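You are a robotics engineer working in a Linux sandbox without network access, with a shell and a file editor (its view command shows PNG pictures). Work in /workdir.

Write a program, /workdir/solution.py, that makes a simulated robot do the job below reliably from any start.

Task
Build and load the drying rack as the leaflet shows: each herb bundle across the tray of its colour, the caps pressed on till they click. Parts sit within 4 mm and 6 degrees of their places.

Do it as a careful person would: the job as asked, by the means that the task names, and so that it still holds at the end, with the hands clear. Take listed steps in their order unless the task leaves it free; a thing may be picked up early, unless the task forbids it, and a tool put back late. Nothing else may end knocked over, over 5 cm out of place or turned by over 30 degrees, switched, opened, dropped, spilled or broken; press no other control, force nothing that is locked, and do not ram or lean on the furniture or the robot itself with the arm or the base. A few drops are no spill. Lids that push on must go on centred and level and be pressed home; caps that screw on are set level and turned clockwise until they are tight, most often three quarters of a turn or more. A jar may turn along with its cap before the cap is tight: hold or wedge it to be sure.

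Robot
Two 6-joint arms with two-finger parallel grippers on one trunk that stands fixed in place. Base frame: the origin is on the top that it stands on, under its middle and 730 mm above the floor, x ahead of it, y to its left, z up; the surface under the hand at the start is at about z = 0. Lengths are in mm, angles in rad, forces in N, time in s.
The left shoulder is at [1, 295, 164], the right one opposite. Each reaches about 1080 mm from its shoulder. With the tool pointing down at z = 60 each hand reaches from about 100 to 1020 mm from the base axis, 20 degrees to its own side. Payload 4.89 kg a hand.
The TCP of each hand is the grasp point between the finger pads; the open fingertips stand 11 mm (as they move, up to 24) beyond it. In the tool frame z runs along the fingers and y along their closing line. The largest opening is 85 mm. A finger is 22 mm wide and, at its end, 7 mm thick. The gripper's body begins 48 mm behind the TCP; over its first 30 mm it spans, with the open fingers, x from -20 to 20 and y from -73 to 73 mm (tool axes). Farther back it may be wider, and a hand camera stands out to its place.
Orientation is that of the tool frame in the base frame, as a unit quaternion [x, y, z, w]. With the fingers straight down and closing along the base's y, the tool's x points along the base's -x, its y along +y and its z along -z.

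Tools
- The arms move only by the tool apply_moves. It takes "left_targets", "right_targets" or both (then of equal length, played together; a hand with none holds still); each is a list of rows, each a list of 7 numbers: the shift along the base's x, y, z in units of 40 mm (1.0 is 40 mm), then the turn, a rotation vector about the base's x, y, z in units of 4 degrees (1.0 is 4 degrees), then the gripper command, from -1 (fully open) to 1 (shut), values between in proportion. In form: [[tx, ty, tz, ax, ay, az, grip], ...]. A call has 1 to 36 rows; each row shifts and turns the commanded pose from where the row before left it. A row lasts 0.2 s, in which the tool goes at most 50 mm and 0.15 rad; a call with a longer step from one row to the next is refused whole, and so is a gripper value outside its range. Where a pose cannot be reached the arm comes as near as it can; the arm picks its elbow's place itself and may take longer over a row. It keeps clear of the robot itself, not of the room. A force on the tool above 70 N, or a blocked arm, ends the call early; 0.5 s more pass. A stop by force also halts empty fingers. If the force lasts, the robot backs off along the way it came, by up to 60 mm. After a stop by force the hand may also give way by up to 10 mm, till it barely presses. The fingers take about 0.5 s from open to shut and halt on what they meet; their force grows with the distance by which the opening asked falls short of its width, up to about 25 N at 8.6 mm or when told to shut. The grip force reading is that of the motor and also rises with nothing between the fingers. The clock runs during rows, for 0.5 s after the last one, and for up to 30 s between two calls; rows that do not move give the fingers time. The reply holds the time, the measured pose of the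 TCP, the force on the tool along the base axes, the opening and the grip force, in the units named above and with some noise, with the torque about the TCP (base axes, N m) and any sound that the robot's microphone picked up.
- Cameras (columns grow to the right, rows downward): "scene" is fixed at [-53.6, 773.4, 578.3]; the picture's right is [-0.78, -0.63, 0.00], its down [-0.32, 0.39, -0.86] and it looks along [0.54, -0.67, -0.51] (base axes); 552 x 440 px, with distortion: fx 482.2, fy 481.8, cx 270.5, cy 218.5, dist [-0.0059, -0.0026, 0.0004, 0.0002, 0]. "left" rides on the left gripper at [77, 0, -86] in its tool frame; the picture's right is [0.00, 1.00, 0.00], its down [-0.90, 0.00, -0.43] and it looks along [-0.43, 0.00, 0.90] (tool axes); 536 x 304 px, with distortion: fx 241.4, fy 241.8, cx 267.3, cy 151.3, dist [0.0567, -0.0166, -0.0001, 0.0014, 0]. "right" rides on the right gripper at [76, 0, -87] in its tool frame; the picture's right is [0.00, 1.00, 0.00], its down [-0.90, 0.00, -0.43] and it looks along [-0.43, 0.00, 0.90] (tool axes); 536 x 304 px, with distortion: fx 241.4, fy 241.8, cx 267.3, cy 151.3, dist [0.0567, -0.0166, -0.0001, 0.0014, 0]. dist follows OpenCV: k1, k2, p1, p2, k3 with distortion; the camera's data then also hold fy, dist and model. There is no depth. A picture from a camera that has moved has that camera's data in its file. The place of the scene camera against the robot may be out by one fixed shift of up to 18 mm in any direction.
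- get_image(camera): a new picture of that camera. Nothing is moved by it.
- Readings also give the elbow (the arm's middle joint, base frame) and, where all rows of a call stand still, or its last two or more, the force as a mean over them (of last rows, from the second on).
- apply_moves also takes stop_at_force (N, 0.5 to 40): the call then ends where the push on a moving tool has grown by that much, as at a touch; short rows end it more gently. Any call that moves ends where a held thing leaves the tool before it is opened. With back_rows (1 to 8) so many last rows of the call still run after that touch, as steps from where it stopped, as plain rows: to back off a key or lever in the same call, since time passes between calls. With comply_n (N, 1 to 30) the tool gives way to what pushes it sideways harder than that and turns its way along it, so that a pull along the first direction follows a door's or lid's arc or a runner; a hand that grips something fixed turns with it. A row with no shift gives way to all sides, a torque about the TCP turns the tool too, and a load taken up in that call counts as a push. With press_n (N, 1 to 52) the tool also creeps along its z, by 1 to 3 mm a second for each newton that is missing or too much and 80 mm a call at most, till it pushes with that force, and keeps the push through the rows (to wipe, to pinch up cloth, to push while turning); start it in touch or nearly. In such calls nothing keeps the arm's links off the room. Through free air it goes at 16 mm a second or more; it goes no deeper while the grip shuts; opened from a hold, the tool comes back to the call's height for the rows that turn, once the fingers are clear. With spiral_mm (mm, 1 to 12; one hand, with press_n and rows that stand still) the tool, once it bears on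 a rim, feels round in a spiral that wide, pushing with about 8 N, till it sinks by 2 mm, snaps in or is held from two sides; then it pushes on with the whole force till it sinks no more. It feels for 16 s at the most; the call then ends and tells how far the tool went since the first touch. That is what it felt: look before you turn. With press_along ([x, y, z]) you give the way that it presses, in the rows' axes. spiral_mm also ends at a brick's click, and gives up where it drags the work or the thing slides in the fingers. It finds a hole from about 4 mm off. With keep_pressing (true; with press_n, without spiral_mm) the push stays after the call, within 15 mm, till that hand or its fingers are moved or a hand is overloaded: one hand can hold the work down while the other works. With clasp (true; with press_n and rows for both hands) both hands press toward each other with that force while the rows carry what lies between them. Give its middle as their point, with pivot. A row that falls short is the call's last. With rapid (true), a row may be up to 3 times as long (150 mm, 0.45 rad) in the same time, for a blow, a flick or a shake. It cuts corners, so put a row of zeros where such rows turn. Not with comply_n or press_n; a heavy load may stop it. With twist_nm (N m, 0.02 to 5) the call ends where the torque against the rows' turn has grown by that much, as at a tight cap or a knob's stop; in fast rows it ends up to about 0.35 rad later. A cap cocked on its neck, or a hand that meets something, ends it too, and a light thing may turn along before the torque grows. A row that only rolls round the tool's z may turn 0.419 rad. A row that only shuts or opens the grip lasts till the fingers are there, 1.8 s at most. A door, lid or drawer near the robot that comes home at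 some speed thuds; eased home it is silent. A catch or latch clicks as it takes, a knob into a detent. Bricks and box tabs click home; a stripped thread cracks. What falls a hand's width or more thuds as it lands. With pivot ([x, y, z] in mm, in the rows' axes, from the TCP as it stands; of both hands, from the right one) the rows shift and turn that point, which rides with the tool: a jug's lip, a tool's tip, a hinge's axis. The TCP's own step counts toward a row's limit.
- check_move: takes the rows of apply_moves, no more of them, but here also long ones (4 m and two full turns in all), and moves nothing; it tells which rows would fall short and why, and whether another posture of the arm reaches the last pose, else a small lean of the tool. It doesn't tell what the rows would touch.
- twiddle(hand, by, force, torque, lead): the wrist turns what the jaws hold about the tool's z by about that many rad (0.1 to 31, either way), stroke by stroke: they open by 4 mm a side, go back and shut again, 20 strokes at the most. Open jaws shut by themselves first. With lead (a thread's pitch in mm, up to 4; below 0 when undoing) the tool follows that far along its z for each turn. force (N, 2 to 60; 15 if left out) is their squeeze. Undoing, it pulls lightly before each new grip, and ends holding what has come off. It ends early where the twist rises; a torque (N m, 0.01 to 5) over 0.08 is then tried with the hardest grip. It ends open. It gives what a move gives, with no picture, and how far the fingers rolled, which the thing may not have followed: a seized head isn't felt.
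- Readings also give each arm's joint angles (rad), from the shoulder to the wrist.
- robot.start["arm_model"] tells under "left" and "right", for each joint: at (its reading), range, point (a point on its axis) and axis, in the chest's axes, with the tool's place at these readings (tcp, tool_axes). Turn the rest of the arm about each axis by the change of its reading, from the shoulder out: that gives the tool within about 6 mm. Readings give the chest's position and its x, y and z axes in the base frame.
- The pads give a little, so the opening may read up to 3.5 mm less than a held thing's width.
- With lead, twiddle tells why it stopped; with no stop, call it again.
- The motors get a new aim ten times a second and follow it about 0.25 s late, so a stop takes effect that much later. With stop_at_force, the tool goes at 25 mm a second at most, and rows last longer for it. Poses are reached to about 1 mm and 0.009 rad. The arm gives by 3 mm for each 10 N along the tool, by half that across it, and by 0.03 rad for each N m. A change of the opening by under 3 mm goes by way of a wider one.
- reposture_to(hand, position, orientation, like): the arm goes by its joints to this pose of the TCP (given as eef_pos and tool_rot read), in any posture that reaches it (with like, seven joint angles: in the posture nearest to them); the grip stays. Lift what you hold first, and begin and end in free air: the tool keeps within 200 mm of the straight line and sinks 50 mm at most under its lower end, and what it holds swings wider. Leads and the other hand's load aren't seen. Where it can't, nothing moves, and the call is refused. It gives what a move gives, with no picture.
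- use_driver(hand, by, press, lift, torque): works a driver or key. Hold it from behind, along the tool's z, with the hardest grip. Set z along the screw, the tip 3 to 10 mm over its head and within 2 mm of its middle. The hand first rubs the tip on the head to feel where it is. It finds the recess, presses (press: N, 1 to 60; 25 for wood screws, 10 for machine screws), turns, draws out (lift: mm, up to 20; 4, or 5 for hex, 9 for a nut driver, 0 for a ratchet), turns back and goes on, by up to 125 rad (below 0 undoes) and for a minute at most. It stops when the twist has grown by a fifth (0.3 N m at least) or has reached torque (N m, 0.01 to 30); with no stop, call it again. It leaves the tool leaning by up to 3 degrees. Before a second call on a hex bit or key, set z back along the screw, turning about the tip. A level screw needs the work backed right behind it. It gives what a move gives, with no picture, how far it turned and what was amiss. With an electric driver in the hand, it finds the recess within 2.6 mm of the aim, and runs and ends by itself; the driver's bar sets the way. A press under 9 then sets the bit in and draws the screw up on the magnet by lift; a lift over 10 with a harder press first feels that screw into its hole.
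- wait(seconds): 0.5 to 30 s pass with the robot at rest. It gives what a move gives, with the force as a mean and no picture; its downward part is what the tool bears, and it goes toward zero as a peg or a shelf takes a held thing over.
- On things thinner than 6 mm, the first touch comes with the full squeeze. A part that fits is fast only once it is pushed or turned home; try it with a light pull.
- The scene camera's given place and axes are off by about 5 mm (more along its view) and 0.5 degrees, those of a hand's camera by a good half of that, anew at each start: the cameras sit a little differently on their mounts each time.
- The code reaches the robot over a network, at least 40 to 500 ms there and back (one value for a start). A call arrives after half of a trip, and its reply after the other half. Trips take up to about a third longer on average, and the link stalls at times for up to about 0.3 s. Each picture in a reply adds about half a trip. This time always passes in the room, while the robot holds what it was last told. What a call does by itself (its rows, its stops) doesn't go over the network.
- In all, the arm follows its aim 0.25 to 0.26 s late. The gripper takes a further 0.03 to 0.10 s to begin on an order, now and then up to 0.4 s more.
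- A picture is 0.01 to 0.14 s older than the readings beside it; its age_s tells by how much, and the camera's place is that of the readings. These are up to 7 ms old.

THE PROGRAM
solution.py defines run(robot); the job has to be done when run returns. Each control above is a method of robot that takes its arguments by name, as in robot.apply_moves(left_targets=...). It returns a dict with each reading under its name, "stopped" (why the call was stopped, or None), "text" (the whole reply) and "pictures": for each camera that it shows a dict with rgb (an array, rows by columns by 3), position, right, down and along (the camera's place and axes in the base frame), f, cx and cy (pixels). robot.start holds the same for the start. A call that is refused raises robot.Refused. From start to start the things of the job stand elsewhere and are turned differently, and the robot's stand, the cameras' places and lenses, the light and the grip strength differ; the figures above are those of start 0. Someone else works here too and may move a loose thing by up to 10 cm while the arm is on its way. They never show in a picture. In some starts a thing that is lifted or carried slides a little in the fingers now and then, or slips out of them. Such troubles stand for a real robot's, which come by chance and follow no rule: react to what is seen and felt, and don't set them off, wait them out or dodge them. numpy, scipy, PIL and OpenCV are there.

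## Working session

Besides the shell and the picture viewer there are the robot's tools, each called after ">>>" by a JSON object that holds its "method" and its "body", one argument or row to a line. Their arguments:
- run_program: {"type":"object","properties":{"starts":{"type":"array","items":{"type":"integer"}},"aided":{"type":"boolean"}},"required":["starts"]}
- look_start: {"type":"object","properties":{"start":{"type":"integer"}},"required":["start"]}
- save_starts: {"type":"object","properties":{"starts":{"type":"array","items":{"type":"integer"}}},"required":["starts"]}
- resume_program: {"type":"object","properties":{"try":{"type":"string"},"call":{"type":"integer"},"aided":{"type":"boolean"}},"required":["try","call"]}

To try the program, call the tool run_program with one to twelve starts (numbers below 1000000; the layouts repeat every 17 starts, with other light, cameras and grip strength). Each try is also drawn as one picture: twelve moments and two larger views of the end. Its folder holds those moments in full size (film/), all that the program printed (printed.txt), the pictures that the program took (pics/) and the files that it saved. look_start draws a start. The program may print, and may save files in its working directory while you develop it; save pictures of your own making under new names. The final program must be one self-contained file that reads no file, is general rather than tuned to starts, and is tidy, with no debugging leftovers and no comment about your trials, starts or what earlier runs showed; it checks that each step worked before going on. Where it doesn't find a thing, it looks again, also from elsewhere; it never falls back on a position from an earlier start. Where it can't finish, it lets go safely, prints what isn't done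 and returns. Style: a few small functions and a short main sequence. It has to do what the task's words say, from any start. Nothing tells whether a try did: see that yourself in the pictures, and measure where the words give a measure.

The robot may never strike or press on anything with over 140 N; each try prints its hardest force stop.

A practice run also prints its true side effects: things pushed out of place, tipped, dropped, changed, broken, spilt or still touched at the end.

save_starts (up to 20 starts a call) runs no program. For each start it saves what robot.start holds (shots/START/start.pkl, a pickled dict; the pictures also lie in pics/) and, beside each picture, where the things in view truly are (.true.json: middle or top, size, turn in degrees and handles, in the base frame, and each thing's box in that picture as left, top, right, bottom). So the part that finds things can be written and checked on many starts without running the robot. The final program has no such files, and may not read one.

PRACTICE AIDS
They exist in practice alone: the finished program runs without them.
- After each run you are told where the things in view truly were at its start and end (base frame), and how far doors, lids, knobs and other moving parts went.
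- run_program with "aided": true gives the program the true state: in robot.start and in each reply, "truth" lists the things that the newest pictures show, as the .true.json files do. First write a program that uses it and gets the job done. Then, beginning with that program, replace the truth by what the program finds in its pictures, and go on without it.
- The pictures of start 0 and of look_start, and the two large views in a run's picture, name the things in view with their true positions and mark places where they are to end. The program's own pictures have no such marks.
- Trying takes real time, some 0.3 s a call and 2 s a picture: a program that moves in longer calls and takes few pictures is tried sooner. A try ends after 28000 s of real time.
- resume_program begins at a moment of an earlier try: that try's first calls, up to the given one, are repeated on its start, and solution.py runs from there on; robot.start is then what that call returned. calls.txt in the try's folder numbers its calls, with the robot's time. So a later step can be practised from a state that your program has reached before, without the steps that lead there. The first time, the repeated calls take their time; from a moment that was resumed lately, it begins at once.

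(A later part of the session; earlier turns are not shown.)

```bash
cd /workdir/dev; ls -la; wc -l p*.py; cat build.sh plan.sh
```

```text
total 136
drwxr-xr-x 2 agent agent  4096 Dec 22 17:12 .
drwxr-xr-x 8 agent agent  4096 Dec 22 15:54 ..
-rw-r--r-- 1 agent agent  2801 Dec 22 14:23 base0.py
-rwxr-xr-x 1 agent agent   127 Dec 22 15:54 build.sh
-rw-r--r-- 1 agent agent   142 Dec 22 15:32 det.sh
-rw-r--r-- 1 agent agent  3654 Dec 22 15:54 exp1.py
-rw-r--r-- 1 agent agent  2137 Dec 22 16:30 exp2.py
-rw-r--r-- 1 agent agent  1544 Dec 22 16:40 exp3.py
-rw-r--r-- 1 agent agent  4038 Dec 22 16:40 hook.py
-rw-r--r-- 1 agent agent  2559 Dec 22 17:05 hook2.py
-rw-r--r-- 1 agent agent  1785 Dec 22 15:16 lay.py
-rw-r--r-- 1 agent agent  3326 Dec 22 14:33 meas.py
-rw-r--r-- 1 agent agent  2580 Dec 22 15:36 off.py
-rw-r--r-- 1 agent agent  3645 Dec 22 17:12 offplan.py
-rw-r--r-- 1 agent agent  4609 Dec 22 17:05 p1_geom.py
-rw-r--r-- 1 agent agent  9001 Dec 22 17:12 p2_parts.py
-rw-r--r-- 1 agent agent 12236 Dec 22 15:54 p3_vision.py
-rw-r--r-- 1 agent agent  2671 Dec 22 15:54 p4_body.py
-rw-r--r-- 1 agent agent  7580 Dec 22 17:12 p5_move.py
-rw-r--r-- 1 agent agent  7645 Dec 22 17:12 p6_scene.py
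-rw-r--r-- 1 agent agent  6315 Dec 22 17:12 p7_hand.py
-rw-r--r-- 1 agent agent  8574 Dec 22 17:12 p8_job.py
-rw-r--r-- 1 agent agent   193 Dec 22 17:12 plan.sh
-rw-r--r-- 1 agent agent  2059 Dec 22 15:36 t_detect.py
  126 p1_geom.py
  163 p2_parts.py
  217 p3_vision.py
   48 p4_body.py
  148 p5_move.py
  153 p6_scene.py
  158 p7_hand.py
  189 p8_job.py
 1202 total
#!/bin/bash
cd /workdir/dev
cat p[1-9]_*.py "$@" > ../solution.py
python3 -m py_compile ../solution.py && wc -l ../solution.py
./build.sh hook.py hook2.py; (timeout 550 python3 offplan.py 0 1 2 3 4 5 6 7 8 > /tmp/o1 2>&1 & timeout 550 python3 offplan.py 9 10 11 12 13 14 15 16 > /tmp/o2 2>&1; wait); cat /tmp/o1 /tmp/o2
```

```bash
cd /workdir/dev; cat p1_geom.py p2_parts.py
```

```text
"""Builds and loads the herb drying rack with two arms, guided by the hand cameras.

Lengths are in mm, angles in degrees unless noted; a pose is a 4 x 4 matrix.
"""
import re
from copy import copy
from dataclasses import dataclass, field
from functools import cache
from itertools import combinations, islice, product

import cv2
import numpy as np
from numpy.linalg import inv, norm
from scipy.optimize import least_squares
from scipy.spatial.transform import Rotation

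RANDOM = np.random.default_rng(0)


class Failed(Exception):
    """A step did not work out."""


# ---------------------------------------------------------------- geometry

def frame(x=0, y=0, z=0, yaw=0, pitch=0, roll=0):
    """One pose, or a stack of poses if arrays are given."""
    values = np.stack(np.broadcast_arrays(x, y, z, yaw, pitch, roll), -1)
    return rigid(values[..., :3], Rotation.from_euler("ZYX", values[..., 3:], degrees=True))


def rigid(position, rotation):
    pose = np.zeros(np.shape(position)[:-1] + (4, 4))
    pose[..., :3, :3], pose[..., :3, 3], pose[..., 3, 3] = rotation.as_matrix(), position, 1
    return pose


def apply(pose, points):
    return np.asarray(points) @ np.swapaxes(pose[..., :3, :3], -1, -2) + pose[..., None, :3, 3]


def raised(pose, height):
    return frame(z=height) @ pose


def heading(pose):
    return np.degrees(np.arctan2(pose[1, 0], pose[0, 0]))


def difference(start, end):
    """The shift and the rotation vector that lead from one pose to another."""
    turn = Rotation.from_matrix(end[:3, :3] @ start[:3, :3].T)
    return end[:3, 3] - start[:3, 3], turn.as_rotvec(degrees=True)


def apart(start, end):
    return tuple(norm(part) for part in difference(start, end))


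def unit(vector):
    return vector / norm(vector, axis=-1, keepdims=True)


def lattice(xs, ys, zs, step):
    """Points that fill a box; each extent is a pair or a single value."""
    axes = [np.linspace(np.min(a), np.max(a), int(np.ceil(np.ptp(a) / step)) + 1) for a in (xs, ys, zs)]
    return np.stack(np.meshgrid(*axes), -1).reshape(-1, 3)


class Block:
    """A box, or a rod along z, with its edges and the normals of the two faces at each edge."""

    def __init__(self, xs, ys, zs, pose=np.eye(4), rod=False):
        extent = np.array([xs, ys, zs], float)
        self.pose, half = pose @ frame(*extent.mean(1)), np.ptp(extent, axis=1) / 2
        self.half = half * ((.7, .7, 1) if rod else 1)
        self.points = apply(self.pose, lattice(*np.c_[-half, half], step=60))
        angles = np.radians(np.arange(0, 360, 22.5) if rod else np.arange(45, 360, 90))
        ring = np.c_[np.cos(angles), np.sin(angles), 0 * angles] * half * (1 if rod else np.sqrt(2))
        after, up = np.roll(ring, -1, 0), 0 * ring + (0, 0, 1)
        out, top = unit(ring + after), up * half
        ends = np.hstack([(ring + top, after + top), (ring - top, after - top), (after - top, after + top)])
        faces = np.hstack([(out, up), (out, -up), (out, np.roll(out, -1, 0))])
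        self.edges = np.vstack([apply(self.pose, ends), faces @ self.pose[:3, :3].T]).swapaxes(0, 1)

    def moved(self, pose):
        block = copy(self)
        block.pose, block.points, block.edges = pose @ self.pose, apply(pose, self.points), moved_edges(self.edges, pose)
        return block


def moved_edges(edges, pose):
    return edges @ pose[:3, :3].T + np.outer((1, 1, 0, 0), pose[:3, 3])


def rod(x, y, radius, zs, pose=np.eye(4)):
    return Block((x - radius, x + radius), (y - radius, y + radius), zs, pose, rod=True)


def mouth(hole):
    """The rim of a hole, as edges that count from every side."""
    rim = hole.edges[:len(hole.edges) // 3].copy()
    rim[:, 2] = -rim[:, 3]
    return rim


class Solids:
    """The blocks of several things, for distances and lines of sight."""

    def __init__(self, things):
        blocks = [(thing.pose @ block.pose, block.half) for thing in things for block in thing.kind.blocks]
        self.inverse = inv([pose for pose, _ in blocks])
        self.half = np.array([half for _, half in blocks])[:, None]

    def distance(self, points):
        out = abs(apply(self.inverse, points)) - self.half
        return (norm(np.maximum(out, 0), axis=2) + np.minimum(out.max(2), 0)).min(0)

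    def hide(self, eye, points):
        start = apply(self.inverse, [eye])
        way = apply(self.inverse, points) - start + 1e-9
        near, far = (.3 - self.half - start) / way, (self.half - .3 - start) / way
        enter, leave = np.minimum(near, far).max(2), np.maximum(near, far).min(2)
        return ((enter < leave) & (enter > 0) & (enter < 1)).any(0)


# ---------------------------------------------------------------- the parts

# Mean and spread of brightness, redness and blueness against the table top (see Picture.relative_tones).
PALETTE = {
    "table": ((-.05, 0, -.02), (.28, .028, .1)), "shade": ((-.9, .03, -.18), (.45, .045, .16)),
    "pale": ((.1, 0, .19), (.32, .025, .08)), "white": ((.2, .01, .45), (.4, .03, .11)),
    "brown": ((-.85, .2, 0), (.4, .055, .14)), "hole": ((-2.7, .4, 0), (.6, .35, .35)),
    "black": ((-1.4, .04, .34), (.38, .07, .15)),
    "green": ((-.4, -1.05, -.4), (.45, .25, .35)), "yellow": ((0, -.33, -.5), (.45, .16, .4)),
    "red": ((-1.2, 1.1, .55), (.55, .4, .25)), "purple": ((-.9, .58, 1.1), (.5, .22, .28))}
COLOURS = list(PALETTE)
HERBS = {"green": "mint", "yellow": "chamomile", "red": "rose", "purple": "lavender"}
LEDGES = (41, 83, 125, 167)
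DOWN = frame(pitch=180)
FINGERTIP = 23.5


@dataclass(eq=False)
class Kind:
    """A part's shape, standing on its origin, with how it looks and how it is held."""
    name: str
    blocks: list
    marks: list = field(default_factory=list)
    lines: list = field(default_factory=list)
    holds: list = field(default_factory=list)
    turns: tuple = (0, 180)
    loose: bool = True

    def __post_init__(self):
        corners = np.vstack([block.points for block in self.blocks])
        self.extent = np.c_[corners.min(0), corners.max(0)]
        self.hull = lattice(*self.extent, step=max(20, np.ptp(corners) / 12))
        self.edges = np.vstack([block.edges for block in self.blocks] + self.lines)
        self.marks = np.vstack(self.marks or [np.empty((0, 5))])
        self.solids = Solids([Thing(self, np.eye(4))])

    @cache
    def marks_shown(self, eye):
        """Which marks count from a viewpoint: the part may neither hide one nor lie behind one off it."""
        beyond = np.where(self.marks[:, 4:] < 0, 3, .96)
        return ~self.solids.hide(eye, eye + beyond * (self.marks[:, :3] - eye))


@dataclass(eq=False)
class Thing:
    kind: Kind
    pose: np.ndarray = None
    built: bool = False

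    def covers(self, points, margin):
        """Which points lie over or under one of its blocks."""
        local = apply(self.kind.solids.inverse @ inv(self.pose), points)
        return (abs(local) < self.kind.solids.half + margin)[..., :2].all(2).any(0)


@dataclass(eq=False)
class Hold:
    """The tool's pose on a part, the part's width there and the opening to come with."""
    pose: np.ndarray
    width: float
    opening: float
    cost: float


def marks(colour, weight, *points):
    """Points that show a colour, or that do not show it if the weight is negative."""
    points = np.vstack(points)
    return np.c_[points, np.tile((COLOURS.index(colour), weight / len(points)), (len(points), 1))]


def fence(xs, ys, z, step):
    points = lattice(xs, ys, z, step)
    return points[np.isin(points[:, 0], xs) | np.isin(points[:, 1], ys)]


def ring(x, y, zs, step):
    """Points round a rectangle of these half sizes, at several heights."""
    return np.vstack([fence((-x, x), (-y, y), z, step) for z in zs])


def circle(radius, z, step=30):
    return np.array([(radius * np.cos(a), radius * np.sin(a), z) for a in np.radians(range(0, 360, step))])


def holds(tips, width, opening, yaws=(0, 180), tilts=(0,), cost=0):
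    """Holds with the fingertips no lower than a point, leaning about the closing line."""
    return [Hold(frame(*tips[:2], tips[2] + 11 * abs(np.sin(np.radians(tilt))), yaw, -tilt)
                 @ frame(z=FINGERTIP) @ DOWN, width, opening, cost + abs(tilt) / 5)
            for yaw in yaws for tilt in tilts]


def tray_kind(colour):
    body = [Block((-76, 76), (-38, -30), (0, 24)), rod(0, 12, 8, (38, 58), frame(roll=90)),
            Block((-64, 64), (-30, 58), (0, 2)), Block((-64, 64), (52, 58), (0, 16)),
            Block((-64, -58), (-30, 58), (0, 16)), Block((58, 64), (-30, 58), (0, 16))]
    looks = [marks(colour, .4, lattice((-73, 73), -34, 23, 12)), marks(colour, .2, lattice((-4, 4), (-55, -43), 16, 6)),
             marks(colour, -.6, lattice((-56, 56), -25, 22, 16), [(x, -44, 2) for x in (-65, -45, -20, 20, 45, 65)],
                   [(x, -34, z) for x in (-88, -80, 80, 88) for z in (2, 22)], [(x, -50, 12) for x in (-14, 14)]),
             marks("white", .4, fence((-52, 52), (-22, 46), 3, 18)),
             marks("white", -.4, fence((-69, 69), (-34, 63), 14, 20))]
    leans = (0, -15, 15, -30, 30, -42, 42)
    walls = (holds((0, 55, 5), 6, 22, tilts=leans, cost=20) + holds((61, 6, 5), 6, 22, (90, -90), leans, 20)
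             + holds((-61, 6, 5), 6, 22, (90, -90), leans, 20))
    return Kind(colour + " tray", body, looks, holds=holds((0, -50, 2), 16, 34, (90,), (26, 18)) + walls, turns=(0,))


def bundle_kind(colour):
    looks = [marks(colour, 1, lattice((-44, 44), (-9, 9), 13, 8)), marks(colour, -1, ring(53, 19, [9], 9), ring(60, 25, [9], 17))]
    return Kind(HERBS[colour] + " bundle", [Block((-49, 49), (-15, 15), (0, 17))], looks,
                holds=holds((0, 0, 3), 32, 46, tilts=(0, -15, 15, -30, 30, -45, 45)))


FOOT = Kind("foot", [Block((-95, 95), (-58, 58), (0, 32))],
            [marks("brown", .6, ring(91, 54, [32], 20), lattice((-45, 45), (-25, 25), 32, 30)),
             marks("hole", .4, *(lattice(x, (-40, 40), 32, 12) for x in (-73, -69, 69, 73))),
             marks("brown", -1, ring(99, 62, (0, 32), 22), ring(109, 72, [16], 30))],
            [mouth(Block((x - 5.4, x + 5.4), (-45.5, 45.5), (6, 32))) for x in (-71, 71)],
            [hold for x in (-85.7, 85.7) for hold in holds((x, 0, 27), 18.5, 21.5, (90, -90))], turns=(0,))
LADDER = Kind("ladder side",
              [Block((-5, 5), (-45, 45), zs) for zs in ((0, 26), (192, 207))]
              + [Block((-5, 5), ys, (0, 207)) for ys in ((-45, -29), (29, 45))]
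              + [Block((-13, 13), (-45, 45), (z - 5, z)) for z in LEDGES]
              + [rod(0, y, radius, zs) for y in (-34, 34) for radius, zs in ((4, (207, 225)), (2.7, (225, 229)))],
              holds=holds((0, 0, 183), 10, 26, (90, -90)))
RAIL = Kind("top rail", [Block((-88, 88), (-10, 10), (0, 12))],
            [marks("brown", 1, ring(85, 6, [11], 12)), marks("brown", -1, ring(92, 14, [6], 14), ring(99, 20, [6], 25))],
            [mouth(rod(x, 0, 4.5, (0, 12))) for x in (-71, 0, 71)],
            holds((0, 0, 2.5), 20, 34, tilts=(0, -15, 15, -30, 30)))
CAP = Kind("cap", [rod(0, 0, 9, (0, 15)), rod(0, 0, 6.5, (15, 18))],
           [marks("black", 1, circle(5, 17), circle(5, 3)), marks("black", -1, circle(14, 9), circle(20, 9))],
           holds=holds((0, 0, 4), 18, 32, range(0, 360, 15), (0, -12, 12, -25, 25, -40, 40)), turns=tuple(range(0, 360, 30)))
SIGN = Kind("sign", [rod(0, 0, 4, (0, 14)), rod(0, 0, 8, (14, 28)), Block((-33, 33), (-4, 4), (28, 66))],
            holds=holds((0, 0, 44), 8, 24))
HOLDER = Kind("holder", [Block((-58, 58), (-55, 55), (0, 32)), Block((-20, 20), (55, 118), (0, 32))],
              [marks("brown", .7, ring(54, 51, (6, 30), 14), lattice((-40, 40), 0, 32, 10)),
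               marks("brown", .3, fence((-16, 16), (62, 114), 30, 11)),
               marks("brown", -1, ring(64, 61, (0, 32), 16), fence((-26, 26), (64, 124), 16, 12))],
              turns=(0,), loose=False)
SLOPE = frame(pitch=-58)
LEAFLET = Kind("leaflet", [Block((0, 314), (-210, 210), (-4, 0), SLOPE), Block((3, 193), (-210, 210), (0, 4))]
               + [Block((z / 1.6, 193), (-210, 210), (0, z)) for z in (50, 100, 150, 200)],
               [marks("white", 1, apply(SLOPE, fence((5, 105), (-205, 205), 0, 15))),
                marks("white", -1, lattice(-6, (-210, 210), 0, 20), *(lattice((0, 30), y, 0, 3) for y in (-216, 216)))],
               turns=(0,), loose=False)
CORNER = Kind("corner of the room", [Block((0, 100), (-100, 1400), (0, 900)), Block((-900, 0), (-100, 0), (0, 900))],
              [marks("pale", 1, lattice(6, (10, 300), 0, 20), lattice((-400, -10), -6, 0, 25)),
               marks("pale", -1, lattice(-6, (10, 300), 0, 20), lattice((-400, -10), 6, 0, 25))], turns=(0,), loose=False)
CAMERA_POLE = Kind("pole", [Block((-18, 18), (-18, 18), (0, 1200)), Block((-42, 42), (-42, 42), (0, 110)),
                            Block((-120, 70), (-32, 32), (100, 170))], loose=False)
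TRAYS = {colour: tray_kind(colour) for colour in HERBS}
BUNDLES = {colour: bundle_kind(colour) for colour in HERBS}

# Where the parts stand in the holder, and where they belong on the foot.
LADDERS_STORED = [frame(0, y, 6, 90) for y in (-32, 32)]
SIGN_STORED = frame(0, 98, 21)
SEATS = {LADDER: [frame(x, 0, 6) for x in (-71, 71)], RAIL: [frame(0, y, 213) for y in (34, -34)],
         CAP: [frame(x, y, 225) for y in (34, -34) for x in (-71, 71)], SIGN: [frame(0, 34, 211)]}
DEPTHS = {LADDER: 26, RAIL: 22, CAP: 10, SIGN: 14}
TRAY_SEATS = {colour: frame(0, -15, 6 + ledge) for colour, ledge in zip(HERBS, LEDGES)}
BUNDLE_SEAT = frame(0, 11, 2)
HOLDER.solids = Solids([Thing(LADDER, pose) for pose in LADDERS_STORED] + [Thing(SIGN, SIGN_STORED), Thing(HOLDER, np.eye(4))])
```

```bash
cd /workdir/dev; cat p3_vision.py p4_body.py
```

```text
# ---------------------------------------------------------------- seeing

BALL = unit(np.array([corner for corner in product((-1., 0, 1), repeat=3) if any(corner)]))


class Picture:
    """A picture of a hand camera, with each pixel's share in the colours of the palette."""

    def __init__(self, data, arm, robot_balls):
        self.arm, self.rgb, self.tool = arm, data["rgb"], arm.pose
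        self.given = rigid(data["position"], Rotation.from_matrix(np.c_[data["right"], data["down"], data["along"]]))
        self.focus = np.array([data["f"], data.get("fy", data["f"])])
        self.centre, self.dist = np.array([data["cx"], data["cy"]]), np.array(data.get("dist", [0] * 5), float)
        self.robot = np.full(self.rgb.shape[:2], -np.inf, np.float32)
        for ball in robot_balls[norm(robot_balls[:, :3] - self.given[:3, 3], axis=1) > 45]:
            self.paint(self.robot, ball[:3] + BALL * ball[3] * 1.1, np.inf)
        self.robot[:, [0, -1]] = self.robot[[0, -1]] = np.inf
        tones = np.clip(self.relative_tones(), np.float32((-3.5, -1.4, -1.1)), np.float32((.5, 1.6, 1.4)))
        likeness = np.dstack([np.exp(-.5 * (((tones - mean) / spread) ** 2).sum(2)) / np.prod(spread) ** .5
                              for mean, spread in np.float32(list(PALETTE.values()))])
        self.shares = likeness / (likeness.sum(2, keepdims=True) + 1e-4)
        for colour, included in (("brown", "hole"), ("pale", "white")):
            self.shares[..., COLOURS.index(colour)] += self.shares[..., COLOURS.index(included)]

    @property
    def pose(self):
        return self.given @ self.arm.mount

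    def relative_tones(self):
        """Brightness, redness and blueness against the table nearby, whose light varies across the picture."""
        red, green, blue = cv2.split(np.log(self.rgb.astype(np.float32) + 4))
        tones = np.dstack([green, red - green + .5 * (blue - green), blue - green])
        small, free = cv2.blur(tones, (4, 4))[2::4, 2::4], self.robot[2::4, 2::4] < 0
        wood = free & (abs(small[..., 1] + .04) < .1) & (small[..., 2] < -.35)
        table = usual = np.median(small[wood] if wood.any() else small[free], 0)
        for blur in (40, 20, 12, 9, 8, 8):
            weight = np.dstack([np.exp(-.5 * (((small - table) / np.float32((.22, .05, .11))) ** 2).sum(2)) * free] * 3)
            table = ((cv2.GaussianBlur(weight * small, (0, 0), blur) + .02 * table)
                     / (cv2.GaussianBlur(weight, (0, 0), blur) + .02))
            table = usual + np.clip(table - usual, np.float32((-.7, -.05, -.35)), np.float32((.4, .05, .12)))
        return tones - cv2.resize(table, tones.shape[1::-1])

    def project(self, points):
        """Pixels of points; those behind the camera land far outside the picture."""
        x, y, z = np.moveaxis((points - self.pose[:3, 3]) @ self.pose[:3, :3], -1, 0)
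        x, y = x / np.maximum(z, 1), y / np.maximum(z, 1)
        k1, k2, p1, p2, k3 = self.dist
        r = np.minimum(x * x + y * y, 2)
        scale = 1 + r * (k1 + r * (k2 + r * k3)) + 2 * np.clip(p1 * y + p2 * x, -.01, .01)
        return np.stack([x * scale + p2 * r, y * scale + p1 * r], -1) * self.focus + self.centre

    def rays(self, pixels):
        """Directions of pixels in the camera's own frame."""
        plain = np.float64((pixels - self.centre) / self.focus)
        flat = cv2.undistortPoints(plain[:, None], np.eye(3), self.dist)[:, 0]
        return unit(np.c_[flat, np.ones(len(flat))])

    def index(self, pixels):
        height, width = self.robot.shape
        return np.clip(pixels[..., 1] + .5, 0, height - 1).astype(int), np.clip(pixels[..., 0] + .5, 0, width - 1).astype(int)

    def paint(self, canvas, points, value):
        ahead = points[(points - self.pose[:3, 3]) @ self.pose[:3, 2] > 8]
        if len(ahead) > 2:
            cv2.fillConvexPoly(canvas, cv2.convexHull(self.project(ahead).round().astype(np.int32)), float(value))

    def cover(self, things):
        """For each pixel, the top of the highest known thing that it shows."""
        canvas = np.full_like(self.robot, -np.inf)
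        shapes = [apply(thing.pose, block.points) for thing in things if thing.kind is not CORNER for block in thing.kind.blocks]
        for points in sorted(shapes, key=lambda points: points[:, 2].max()):
            self.paint(canvas, points, points[:, 2].max())
        return np.maximum(canvas, self.robot)


def calibrate(pictures):
    """How a camera really sits on its mount, from spots that several of its pictures share."""
    sift, matcher = cv2.SIFT_create(contrastThreshold=.012), cv2.BFMatcher()
    spots = []
    for picture in pictures:
        keys, codes = sift.detectAndCompute(cv2.cvtColor(picture.rgb, cv2.COLOR_RGB2GRAY), np.uint8(picture.robot < 0))
        pixels = np.array([key.pt for key in keys]) - .25
        spots.append((picture.given, picture.rays(pixels), codes, picture.shares[picture.index(pixels)][:, 0] > .5))
    pairs = [(a[0], b[0], a[1][best.queryIdx], b[1][best.trainIdx], a[3][best.queryIdx])
             for a, b in combinations(spots, 2) if apart(a[0], b[0])[0] > 50
             for best, second in matcher.knnMatch(a[2], b[2], 2) if best.distance < .75 * second.distance]
    pose_a, pose_b, ray_a, ray_b, on_table = map(np.array, zip(*pairs))

    def misses(values):
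        """By how many pixels the two rays of each pair miss each other, and the table."""
        a, b = pose_a @ frame(*values), pose_b @ frame(*values)
        u, v = np.einsum("nij,nj->ni", a[:, :3, :3], ray_a), np.einsum("nij,nj->ni", b[:, :3, :3], ray_b)
        base, normal = (b - a)[:, :3, 3], np.cross(u, v)
        sine = norm(normal, axis=1)
        reach = (np.cross(base, v) * normal).sum(1) / sine ** 2
        scale = pictures[0].focus[0] / np.clip(reach, 100, 600)
        return np.r_[(normal * base).sum(1) / sine * scale, (a[:, 2, 3] + reach * u[:, 2]) * sine * scale]

    values = np.zeros(6)
    for limit, scale in ((9, 1.5), (2.5, .5), (1.2, .3)):
        close = (abs(misses(values)) < limit).reshape(2, -1)
        used = np.r_[close[0], close.all(0) & on_table]
        values = least_squares(lambda v: np.r_[misses(v)[used], v / (12, 12, 12, 1, 1, 1)], values,
                               loss="cauchy", f_scale=scale).x
    return frame(*values)


class Evidence:
    """What some pictures show of the colours at points that other things do not hide."""

    def __init__(self, pictures, others):
        self.views = [(picture, picture.cover(others)) for picture in pictures]
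        self.others = others

    def at(self, points, colours, shown=lambda picture: True):
        votes = seen = 0
        for picture, cover in self.views:
            rows, columns = picture.index(picture.project(points))
            free = (cover[rows, columns] < points[..., 2] - 1) & shown(picture)
            votes, seen = votes + free * picture.shares[rows, columns, colours], seen + free
        return votes / np.maximum(seen, 1), seen > 0

    def score(self, kind, poses):
        """1 for a full match and 0 for none; and the share of the part that is in view."""
        def shown(picture):
            eyes = apply(inv(poses), [picture.pose[:3, 3]])[:, 0]
            cells, which = np.unique((eyes / 50).round() * 50, axis=0, return_inverse=True)
            return np.array([kind.marks_shown(tuple(eye)) for eye in cells])[which]

        votes, seen = self.at(apply(poses, kind.marks[:, :3]), kind.marks[:, 3].astype(int), shown)
        on, off = np.maximum(kind.marks[:, 4], 0), np.maximum(-kind.marks[:, 4], 0)
        return votes @ on / np.maximum(seen @ on, .7) - (votes @ off + .02) / (seen @ off + .04), seen @ on

    def climb(self, kind, poses, spreads, turn=.7):
        """The best matches near some poses, best first."""
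        for spread in spreads:
            best = poses[np.argsort(-self.score(kind, poses)[0])[:25]]
            x, y, yaw = RANDOM.normal(0, spread, (3, 500))
            poses = np.vstack([best, best[RANDOM.integers(len(best), size=500)] @ frame(x, y, 0, turn * yaw)])
        return poses[np.argsort(-self.score(kind, poses)[0])[0]]

    def search(self, kind, xs, ys, swing=180):
        """The best match for a part on the table within a region."""
        own = kind.marks[(kind.marks[:, 3] == kind.marks[0, 3]) & (kind.marks[:, 4] > 0)]
        points = lattice(xs, ys, own[:, 2].mean(), 4)
        seeds = points[self.at(points, int(own[0, 3]))[0] > .5]
        for other in self.others:
            seeds = seeds[~other.covers(seeds, 5)]
        if not len(seeds):
            return frame(*points[0, :2])
        x, y, _ = RANDOM.choice(seeds, 6000).T
        u, v = RANDOM.choice(own, 6000).T[:2]
        poses = frame(x, y, 0, RANDOM.uniform(-swing, swing, 6000)) @ frame(-u, -v)
        return self.climb(kind, poses, (12, 7, 4, 2, 1), turn=min(.7, 70 / np.ptp(kind.marks[:, :2])))


def edge_points(thing, picture, solids):
    """Short pieces of a thing's outline that a picture should show: middles and directions."""
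    start, end, one, other = thing.kind.edges.swapaxes(0, 1)
    eye = apply(inv(thing.pose), [picture.pose[:3, 3]]) - start
    outline = (eye * one).sum(1) * (eye * other).sum(1) < 0
    counts = np.ceil(norm(end - start, axis=1) / 12).astype(int) * outline
    steps = np.repeat((end - start) / np.maximum(counts, 1)[:, None], counts, 0)
    middles = np.repeat(start, counts, 0) + steps * (np.hstack([np.arange(n) for n in counts]) + .5)[:, None]
    shown = ~solids.hide(picture.pose[:3, 3], apply(thing.pose, middles))
    return middles[shown], steps[shown]


def find_edges(thing, picture, solids, reach):
    """The strongest change of colour within some pixels across each piece of the outline."""
    middles, steps = edge_points(thing, picture, solids)
    along = picture.project(apply(thing.pose, middles + steps * np.linspace(-.4, .4, 7)[:, None, None]))
    normals = unit((along[-1] - along[0]) @ [[0, 1], [-1, 0]] + 1e-9)
    offsets = np.arange(-reach - 1, reach + 1.1, .25)
    grid = np.float32(along[:, :, None] + normals[:, None] * offsets[:, None])
    free = (picture.robot[picture.index(grid)] < 0).all((0, 2))
    if not free.any():
        return middles[:0], normals[:0], np.empty(0), np.empty(0)
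    profiles = np.mean([cv2.remap(np.sqrt(np.float32(picture.rgb)), line[free], None, cv2.INTER_CUBIC) for line in grid], 0)
    change = norm(profiles[:, 6:] - profiles[:, :-6], axis=2)
    offsets = offsets[3:-3]
    peaks = (change > np.roll(change, 1, 1)) & (change >= np.roll(change, -1, 1))
    peaks[:, [0, -1]] = False
    strength = change * peaks * np.exp(-(offsets / reach) ** 2)
    places = (along[3, free] * normals[free]).sum(1) + offsets[strength.argmax(1)]
    weights = np.minimum(strength.max(1) / 2, 1) * np.sqrt(norm(steps[free], axis=1) / 12)
    return middles[free], normals[free], places, weights


def fit(thing, pictures, others, freedom=(4, 4, 0, 4, 0, 0), pivot=np.eye(4), reaches=(5, 3, 2, 1.5)):
    """Moves a thing's outline onto its edges in the pictures; returns the share of edges that agree.

    freedom: how far it may plausibly shift and turn along the pivot's axes, in the order of frame().
    """
    start, values = thing.pose, np.zeros(6)

    def posed(values):
        return start @ pivot @ frame(*values * freedom) @ inv(pivot)

    def misses(values):
        pose = posed(values)
        return np.hstack([(picture.project(apply(pose, points)) * normals).sum(1) - places
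                          for picture, (points, normals, places, _) in zip(pictures, found)])

    for reach in reaches:
        solids = Solids([thing, *others])
        found = [find_edges(thing, picture, solids, reach) for picture in pictures]
        weights = np.hstack([edges[3] for edges in found])
        for _ in range(4):
            miss = misses(values)
            slopes = np.array([(misses(values + step) - miss) / .01 for step in np.eye(6) * .01])
            weighted = slopes * weights ** 2 / (1 + (3 * miss / reach) ** 2)
            values = values - np.linalg.solve(weighted @ slopes.T + .5 * np.eye(6), weighted @ miss + .5 * values)
        thing.pose = posed(values)
    return np.sum(weights * (abs(misses(values)) < 1)) / max(len(weights), 8)


# ---------------------------------------------------------------- the robot's body

SHOULDER = np.array([60., 420, 164])
JOINT_RANGES = np.array([(-2.9, 2.9), (-1.6, 1.9), (.15, 2.8), (-1.1, 4.7), (.3, 2.85), (-2.98, 2.98)])


def chain(*stations):
    """Balls (x, y, z, radius) along the lines between stations (point, radius, count)."""
    return np.vstack([np.c_[np.linspace(a, b, count), [radius] * count]
                      for (a, radius, count), (b, _, _) in zip(stations, stations[1:])])


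@cache
def hand_balls(opening):
    tip, y = 24 - 13 * (opening / 85) ** 2, opening / 2
    finger = [(x, y + 7, tip - back, 7.5) for x in (-5, 5) for back in (7, 17, 27, 36)]
    finger += [(0, y + 17, tip - 46, 16), (0, 40 + y / 3, -48, 20), (0, 50, -70, 23), (0, 18, -70, 24)]
    rest = [(0, 0, -105, 42), (0, 0, -145, 44), (77, 0, -90, 28), (48, 0, -105, 24), (-42, 0, -95, 24)]
    return np.vstack([finger, np.multiply(finger, (1, -1, 1, 1)), rest])


def posture(sign, tool, opening):
    """How far (rad) an arm stays within its joints' ranges, and the balls that cover it from its base out."""
    mirror = np.array([1, sign, 1])
    x, z = tool[:3, 0] * mirror, tool[:3, 2] * mirror
    wrist = tool[:3, 3] * mirror - 242.1 * z
    way = wrist - SHOULDER
    pan = -np.arctan2(way[1], way[0]) - np.arcsin(min(134 / norm(way[:2]), 1))
    out, side = np.array([np.cos(pan), -np.sin(pan), 0]), np.array([np.sin(pan), np.cos(pan), 0])
    link = unit(np.cross(z, side))
    far, high = (way - 100 * link) @ out, (way - 100 * link)[2]
    bend = np.arccos(np.clip((far ** 2 + high ** 2 - 425 ** 2 - 392 ** 2) / (2 * 425 * 392), -1, 1))
    lift = np.arctan2(far, high) - np.arctan2(392 * np.sin(bend), 425 + 392 * np.cos(bend))
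    angles = np.array([pan, lift, bend, lift + bend - np.arctan2(-link[2], link @ out),
                       np.arccos(-z @ side), np.arctan2(x @ np.cross(z, link), -x @ link)])
    slack = min(*(angles - JOINT_RANGES[:, 0]), *(JOINT_RANGES[:, 1] - angles), norm(way[:2]) / 140 - 1)
    elbow = SHOULDER + 425 * (np.sin(lift) * out + (0, 0, np.cos(lift)))
    arm = chain((SHOULDER - (0, 0, 164), 76, 3), (SHOULDER, 66, 3), (SHOULDER - 138 * side, 62, 10),
                (elbow - 138 * side, 64, 3), (elbow - 8 * side, 50, 9), (wrist - 100 * link + 130 * side, 50, 3),
                (wrist - 110 * link, 50, 3), (wrist + 12 * link, 48, 3), (wrist + 70 * z, 0, 0))
    hand = hand_balls(round(opening))
    return slack, np.vstack([arm * (1, sign, 1, 1), np.c_[apply(tool, hand[:, :3]), hand[:, 3]]])


def gap(balls, others):
    return (norm(balls[:, None, :3] - others[:, :3], axis=2) - balls[:, 3:] - others[:, 3]).min()
```

```bash
cd /workdir/dev; cat p5_move.py p6_scene.py
```

```text
# ---------------------------------------------------------------- moving

def line(start, end, step=40, swing=7):
    """Poses along a straight way, without its start."""
    shift, turn = difference(start, end)
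    count = int(np.ceil(max(norm(shift) / step, norm(turn) / swing, 1)))
    shares = np.arange(1, count + 1)[:, None] / count
    return list(rigid(start[:3, 3] + shares * shift,
                      Rotation.from_rotvec(shares * turn, degrees=True) * Rotation.from_matrix(start[:3, :3])))


def arc(sign, start, end, long_way):
    """Poses along a swing round an arm's base; a load that is level at both ends stays level."""
    *_, z, w = Rotation.from_matrix(end[:3, :3] @ start[:3, :3].T).as_quat(canonical=True)
    twist = np.degrees(2 * np.arctan2(z, w))
    twist -= long_way * np.copysign(360, twist)
    base = frame(*SHOULDER[:2] * (1, sign))
    a, b = inv(base) @ start, inv(base) @ end
    first, last = (np.degrees(np.arctan2(pose[1, 3], pose[0, 3])) for pose in (a, b))
    shift, lean = difference(frame(yaw=-first) @ a, frame(yaw=-last) @ b)[0], difference(a, frame(yaw=-twist) @ b)[1]
    length = norm(shift) + np.radians(abs(last - first)) * max(norm(a[:2, 3]), norm(b[:2, 3]))
    shares = np.linspace(0, 1, int(max(length / 40, (abs(twist) + norm(lean)) / 7)) + 2)[1:]
    places = apply(frame(yaw=shares * (last - first)), [a[:3, 3]])[:, 0] + (
        apply(frame(yaw=first + shares * (last - first)), [shift])[:, 0] * shares[:, None])
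    turns = (Rotation.from_euler("z", shares[:, None] * twist, degrees=True)
             * Rotation.from_rotvec(shares[:, None] * lean, degrees=True) * Rotation.from_matrix(a[:3, :3]))
    return list(base @ rigid(places, turns))


def home(sign):
    return frame(400, 440 * sign, 380) @ DOWN


def viewpoint(target, distance, yaw, slant):
    """The tool's pose from which its camera looks at a point, slanting from the vertical by so much."""
    return frame(*target, yaw, -slant) @ frame(z=distance) @ DOWN @ inv(frame(77, 0, -86, pitch=-25.5))


class Arm:
    """One arm with its hand, its camera and what it holds; aim is the commanded pose, pose the measured one."""

    def __init__(self, robot, side):
        self.robot, self.side, self.sign = robot, side, 1 if side == "left" else -1
        self.mount, self.opening, self.load, self.grasp, self.sounds = np.eye(4), 85, None, None, []
        self.read(robot.start)
        self.aim = self.pose

    def read(self, reply):
        self.pose = rigid(reply[self.side + "_eef_pos"], Rotation.from_quat(reply[self.side + "_tool_rot"]))
        self.width, self.force = reply[self.side + "_gripper_width"], np.array(reply[self.side + "_ft_force"])
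        self.sounds += re.findall(r"\b(snap|click|pop)\b", "".join(re.findall("heard:.*", reply["text"])))
        if self.load:
            self.load.pose = self.pose @ self.grasp
        return reply

    def balls(self):
        return posture(self.sign, self.pose, self.width)[1]

    def rows(self, poses):
        return {self.side + "_targets": [[*map(float, shift / 40), *map(float, turn / 4), float(1 - self.opening / 42.5)]
                                         for shift, turn in map(difference, [self.aim, *poses], poses)]}

    def follow(self, poses, **options):
        """Runs through poses, until the robot stops; the aim is then drawn towards what was measured."""
        for first in range(0, len(poses), 36):
            way = poses[first:first + 36]
            reply = self.read(self.robot.apply_moves(**self.rows(way), **options))
            if reply["stopped"]:
                passed = [pose for a, b in zip([self.aim, *way], way) for pose in line(a, b, .25)]
                way = [min(passed, key=lambda pose: norm((pose - self.pose)[:3] * (100, 100, 100, 1)))]
            shift, turn = apart(way[-1], self.pose)
            self.aim = self.pose if shift > 4 or turn > 1 or "press_n" in options else (
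                frame(*.25 * (self.pose - way[-1])[:3, 3]) @ way[-1])
            if reply["stopped"]:
                break
        return reply

    def move(self, poses):
        """Goes along a free way and eases to rest."""
        reply = self.follow(poses[:-1] + line([self.aim, *poses][-2], poses[-1], 12) + poses[-1:])
        if reply["stopped"] or apart(self.pose, poses[-1])[0] > 15:
            raise Failed(f"the {self.side} arm did not get through: {reply['stopped']}")

    def settle(self, pose, tolerance=.8):
        for _ in range(4):
            self.move(line(self.aim, pose))
            if apart(self.pose, pose)[0] < tolerance:
                return

    def lift(self, height):
        self.move(line(self.aim, raised(self.aim, height), 20))

    def touch(self, pose, force):
        """Goes gently towards a pose; tells whether something was met on the way."""
        return bool(self.follow(line(self.aim, pose, 4), stop_at_force=force)["stopped"])

    def grip(self, opening):
        if opening != self.opening:
            self.opening = opening
            self.follow([self.aim])


class Space:
    """Where an arm, with a given opening and load, stays clear of everything."""

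    def __init__(self, arm, opening, things, other=None, load=None, grasp=None):
        self.sign, self.opening, self.solids = arm.sign, opening, Solids(things)
        self.other = other.balls() if other else posture(-arm.sign, home(-arm.sign), 85)[1]
        self.cargo = apply(grasp, load.kind.hull) if load else None

    def room(self, tool):
        slack, balls = posture(self.sign, tool, self.opening)
        if slack < 0 or gap(balls[28:], balls[:16]) < 25:
            return -np.inf
        moving = balls[3:]
        rooms = [(self.solids.distance(moving[:, :3]) - moving[:, 3] - np.where(moving[:, 3] > 45, 10, 0)).min(),
                 (moving[:, 2] - moving[:, 3]).min() + 4, gap(moving, self.other) - 25]
        if self.cargo is not None:
            cargo = apply(tool, self.cargo)
            rooms += [self.solids.distance(cargo).min(), cargo[:, 2].min() + 4,
                      gap(np.c_[cargo, 0 * cargo[:, 0]], np.vstack([balls[2:25], self.other[2:]]))]
        return min(rooms)

    def room_along(self, stops):
        return min(self.room(pose) for a, b in zip(stops, stops[1:]) for pose in [a, *line(a, b, 25)])

    def routes(self, start, end):
        """Free ways up, across and down: plain ones first, then by random stops. Only their ends may be snug."""
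        snug = [min(3, self.room(pose) - 1) for pose in (start, end)]

        def free(pose):
            ways = [np.hypot(*(pose - other)[:2, 3]) + apart(pose, other)[1] for other in (start, end)]
            return self.room(pose) >= min(18, *(margin + way / 15 for margin, way in zip(snug, ways)))

        for attempt in range(400):
            level = max(start[2, 3], end[2, 3]) + 40 * (attempt // 2)
            rises = (level - start[2, 3], level - end[2, 3]) if attempt < 14 else RANDOM.choice((0, 0, 30, 90, 200), 2)
            stops = [raised(start, rises[0]), raised(end, rises[1])]
            if attempt >= 30:
                x, y, z, yaw = RANDOM.uniform((250, -150, 100, -180), (520, 450, 480, 180))
                stops.insert(1, frame(x, self.sign * y, z, yaw) @ frame(*-start[:3, 3]) @ start)
            across = [pose for a, b in zip(stops, stops[1:])
                      for pose in arc(self.sign, a, b, attempt % 2 if attempt < 30 else RANDOM.integers(2))]
            route = line(start, stops[0]) + across + line(stops[-1], end)
            if all(map(free, stops + route[::5] + route)):
                yield route


# ---------------------------------------------------------------- the scene

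class Scene:
    """The arms, and what is known of the things on the table."""

    def __init__(self, robot):
        self.robot, self.arms = robot, [Arm(robot, "right"), Arm(robot, "left")]
        kinds = [CORNER, LEAFLET, *TRAYS.values(), *BUNDLES.values(), FOOT, RAIL, RAIL, HOLDER, *[CAP] * 4]
        self.things = [Thing(CAMERA_POLE, np.eye(4)), *map(Thing, kinds)]
        self.corner, self.foot = self.the(CORNER), self.the(FOOT)

    def the(self, kind):
        return next(thing for thing in self.things if thing.kind is kind and not thing.built)

    def besides(self, *things):
        return [thing for thing in self.things if thing.pose is not None and thing not in things]

    def built(self):
        return [thing for thing in self.things if thing.built]

    def on_table(self):
        """The loose parts that lie about."""
        return [thing for thing in self.besides(self.foot, *(arm.load for arm in self.arms))
                if thing.kind.loose and len(thing.kind.marks) and not thing.built]

    def other(self, arm):
        return self.arms[self.arms.index(arm) - 1]

    def table(self):
        x, y = self.corner.pose[:2, 3]
        return (40, x - 8), (y + 8, y + 1192)

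    def travel(self, arm, goal):
        space = Space(arm, arm.opening, self.besides(arm.load), self.other(arm), arm.load, arm.grasp)
        for route in islice(space.routes(arm.aim, goal), 6):
            outline = route[::-(len(route) // 36 + 1)][::-1]
            if "fall short" not in self.robot.check_move(**arm.rows(outline))["text"]:
                return arm.move(route)
        raise Failed(f"the {arm.side} arm has no free way")

    def park(self, arm):
        if apart(arm.pose, home(arm.sign))[0] > 15:
            self.travel(arm, home(arm.sign))

    def go(self, arm, goal):
        self.park(self.other(arm))
        self.travel(arm, goal)

    def picture(self, arm):
        data = self.robot.get_image(camera=arm.side)["pictures"][arm.side]
        return Picture(data, arm, np.vstack([each.balls() for each in self.arms]))

    def view(self, arm, pose):
        arm.grip(85)
        self.go(arm, pose)
        return self.picture(arm)

    def overview(self, arm, swing=0):
        """Pictures of one arm's half of the table from above."""
        stations = ((500, 400, 0), (380, 430, -80), (420, 200, -80), (280, 120, -150))
        return [self.view(arm, viewpoint((x, y * arm.sign, 0), 450, (yaw + swing) * arm.sign, 0)) for x, y, yaw in stations]

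    def views_of(self, arm, targets, distance, slants):
        """Pictures of some poses' origins, each looking along that pose's x as far as there is room."""
        space = Space(arm, 85, self.besides())
        for target in targets:
            poses = (viewpoint(target[:3, 3], distance + more, heading(target) + swing, slant)
                     for slant in slants for more in (0, 70) for swing in (0, -30, 30))
            for pose in islice((pose for pose in poses if space.room(pose) > 20), 1):
                yield self.view(arm, pose)

    def find(self, thing, pictures, region=None):
        """Searches a region, or else checks a thing's known place; tells whether the pictures show it there."""
        kind, others = thing.kind, self.besides(thing)
        if len(kind.marks):
            evidence = Evidence(pictures, others)
            pose = evidence.search(kind, *region) if region else evidence.climb(kind, thing.pose[None], (2, 1, .5))
            (score,), (seen,) = evidence.score(kind, pose[None])
            if score < .45 or seen < .5:
                return False
            thing.pose = pose
        return kind in BUNDLES.values() or fit(thing, pictures, others, reaches=(4, 3, 2, 1.5)) > .3 or kind is CAP

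    def find_furniture(self, pictures):
        x, y, _ = lattice((650, 850), (-850, -450), 0, 6).T
        self.corner.pose = Evidence(pictures, self.besides()).climb(CORNER, frame(x, y), (4, 2, 1), turn=.1)
        x, y, _ = apply(self.corner.pose, lattice((-330, -150), (250, 950), 0, 8)).T
        guesses = frame(x, y, 0, RANDOM.uniform(-10, 10, len(x)))
        self.the(LEAFLET).pose = Evidence(pictures, self.besides()).climb(LEAFLET, guesses, (12, 7, 4, 2, 1), turn=.3)

    def find_lost(self, pictures):
        """Searches for all things whose place is unknown, with more pictures from elsewhere if need be."""
        for swing in (40, -20, 80, None):
            for thing in [thing for thing in self.things if thing.pose is None]:
                if self.find(thing, pictures, self.table()) and thing.kind is HOLDER:
                    self.things += [Thing(LADDER, thing.pose @ place) for place in LADDERS_STORED]
                    self.things += [Thing(SIGN, thing.pose @ SIGN_STORED)]
            lost = [thing.kind.name for thing in self.things if thing.pose is None]
            if not lost:
                return
            if swing is None:
                raise Failed(f"not found: {', '.join(lost)}")
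            pictures = [picture for arm in self.arms for picture in self.overview(arm, swing)]

    def find_front(self, pictures):
        """Turns the foot's pose so that the face with the label is its front."""
        def brownness(pose):
            def faces(picture):
                _, y, z = apply(inv(pose), [picture.pose[:3, 3]])[0]
                return -58 - y > .3 * z

            label = apply(pose, lattice((-28, 28), -58, (14, 18), 4))
            votes, seen = Evidence(pictures, self.besides(self.foot)).at(label, COLOURS.index("brown"), faces)
            return np.where(seen, votes, .6).mean()

        self.foot.pose = min((self.foot.pose @ frame(yaw=yaw) for yaw in (0, 180)), key=brownness)

    def survey(self):
        """Finds everything from above, then looks closely all round the foot, which also tunes the cameras."""
        for arm in self.arms:
            arm.lift(380 - arm.pose[2, 3])
        taken = {arm: self.overview(arm) for arm in self.arms}
        for arm in self.arms:
            arm.mount = calibrate(taken[arm])
        self.find_furniture(sum(taken.values(), []))
        self.find_lost(sum(taken.values(), []))
        faces = [self.foot.pose @ frame(0, 0, 16, yaw) @ frame(-50) for yaw in (0, 90, 180, 270)]
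        for arm in self.arms[::-1]:
            taken[arm] += self.views_of(arm, faces, 230, (35, 20, 5))
            arm.mount = calibrate(taken[arm])
        fit(self.foot, sum(taken.values(), []), self.besides(self.foot))
        self.find_front(sum(taken.values(), []))

    def survey_again(self):
        """Checks where the loose parts lie, and finds those that are elsewhere now."""
        pictures = [picture for arm in self.arms for picture in self.overview(arm)]
        for thing in self.on_table():
            if not self.find(thing, pictures):
                thing.pose = None
        self.find_lost(pictures)

    def measure_rack(self, picture):
        """Moves all that is built to where a picture shows it."""
        parts = [(inv(self.foot.pose) @ thing.pose, thing.kind) for thing in self.built() if thing.kind not in BUNDLES.values()]
        rack = Thing(Kind("rack", [block.moved(place) for place, kind in parts for block in kind.blocks],
                          lines=[moved_edges(edges, place) for place, kind in parts for edges in kind.lines]), self.foot.pose)
        agreement = fit(rack, [picture], self.besides(*self.built()), (2, 2, 0, 2, 0, 0))
        shift = rack.pose @ inv(self.foot.pose)
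        for thing in self.built():
            thing.pose = shift @ thing.pose
        return agreement
```

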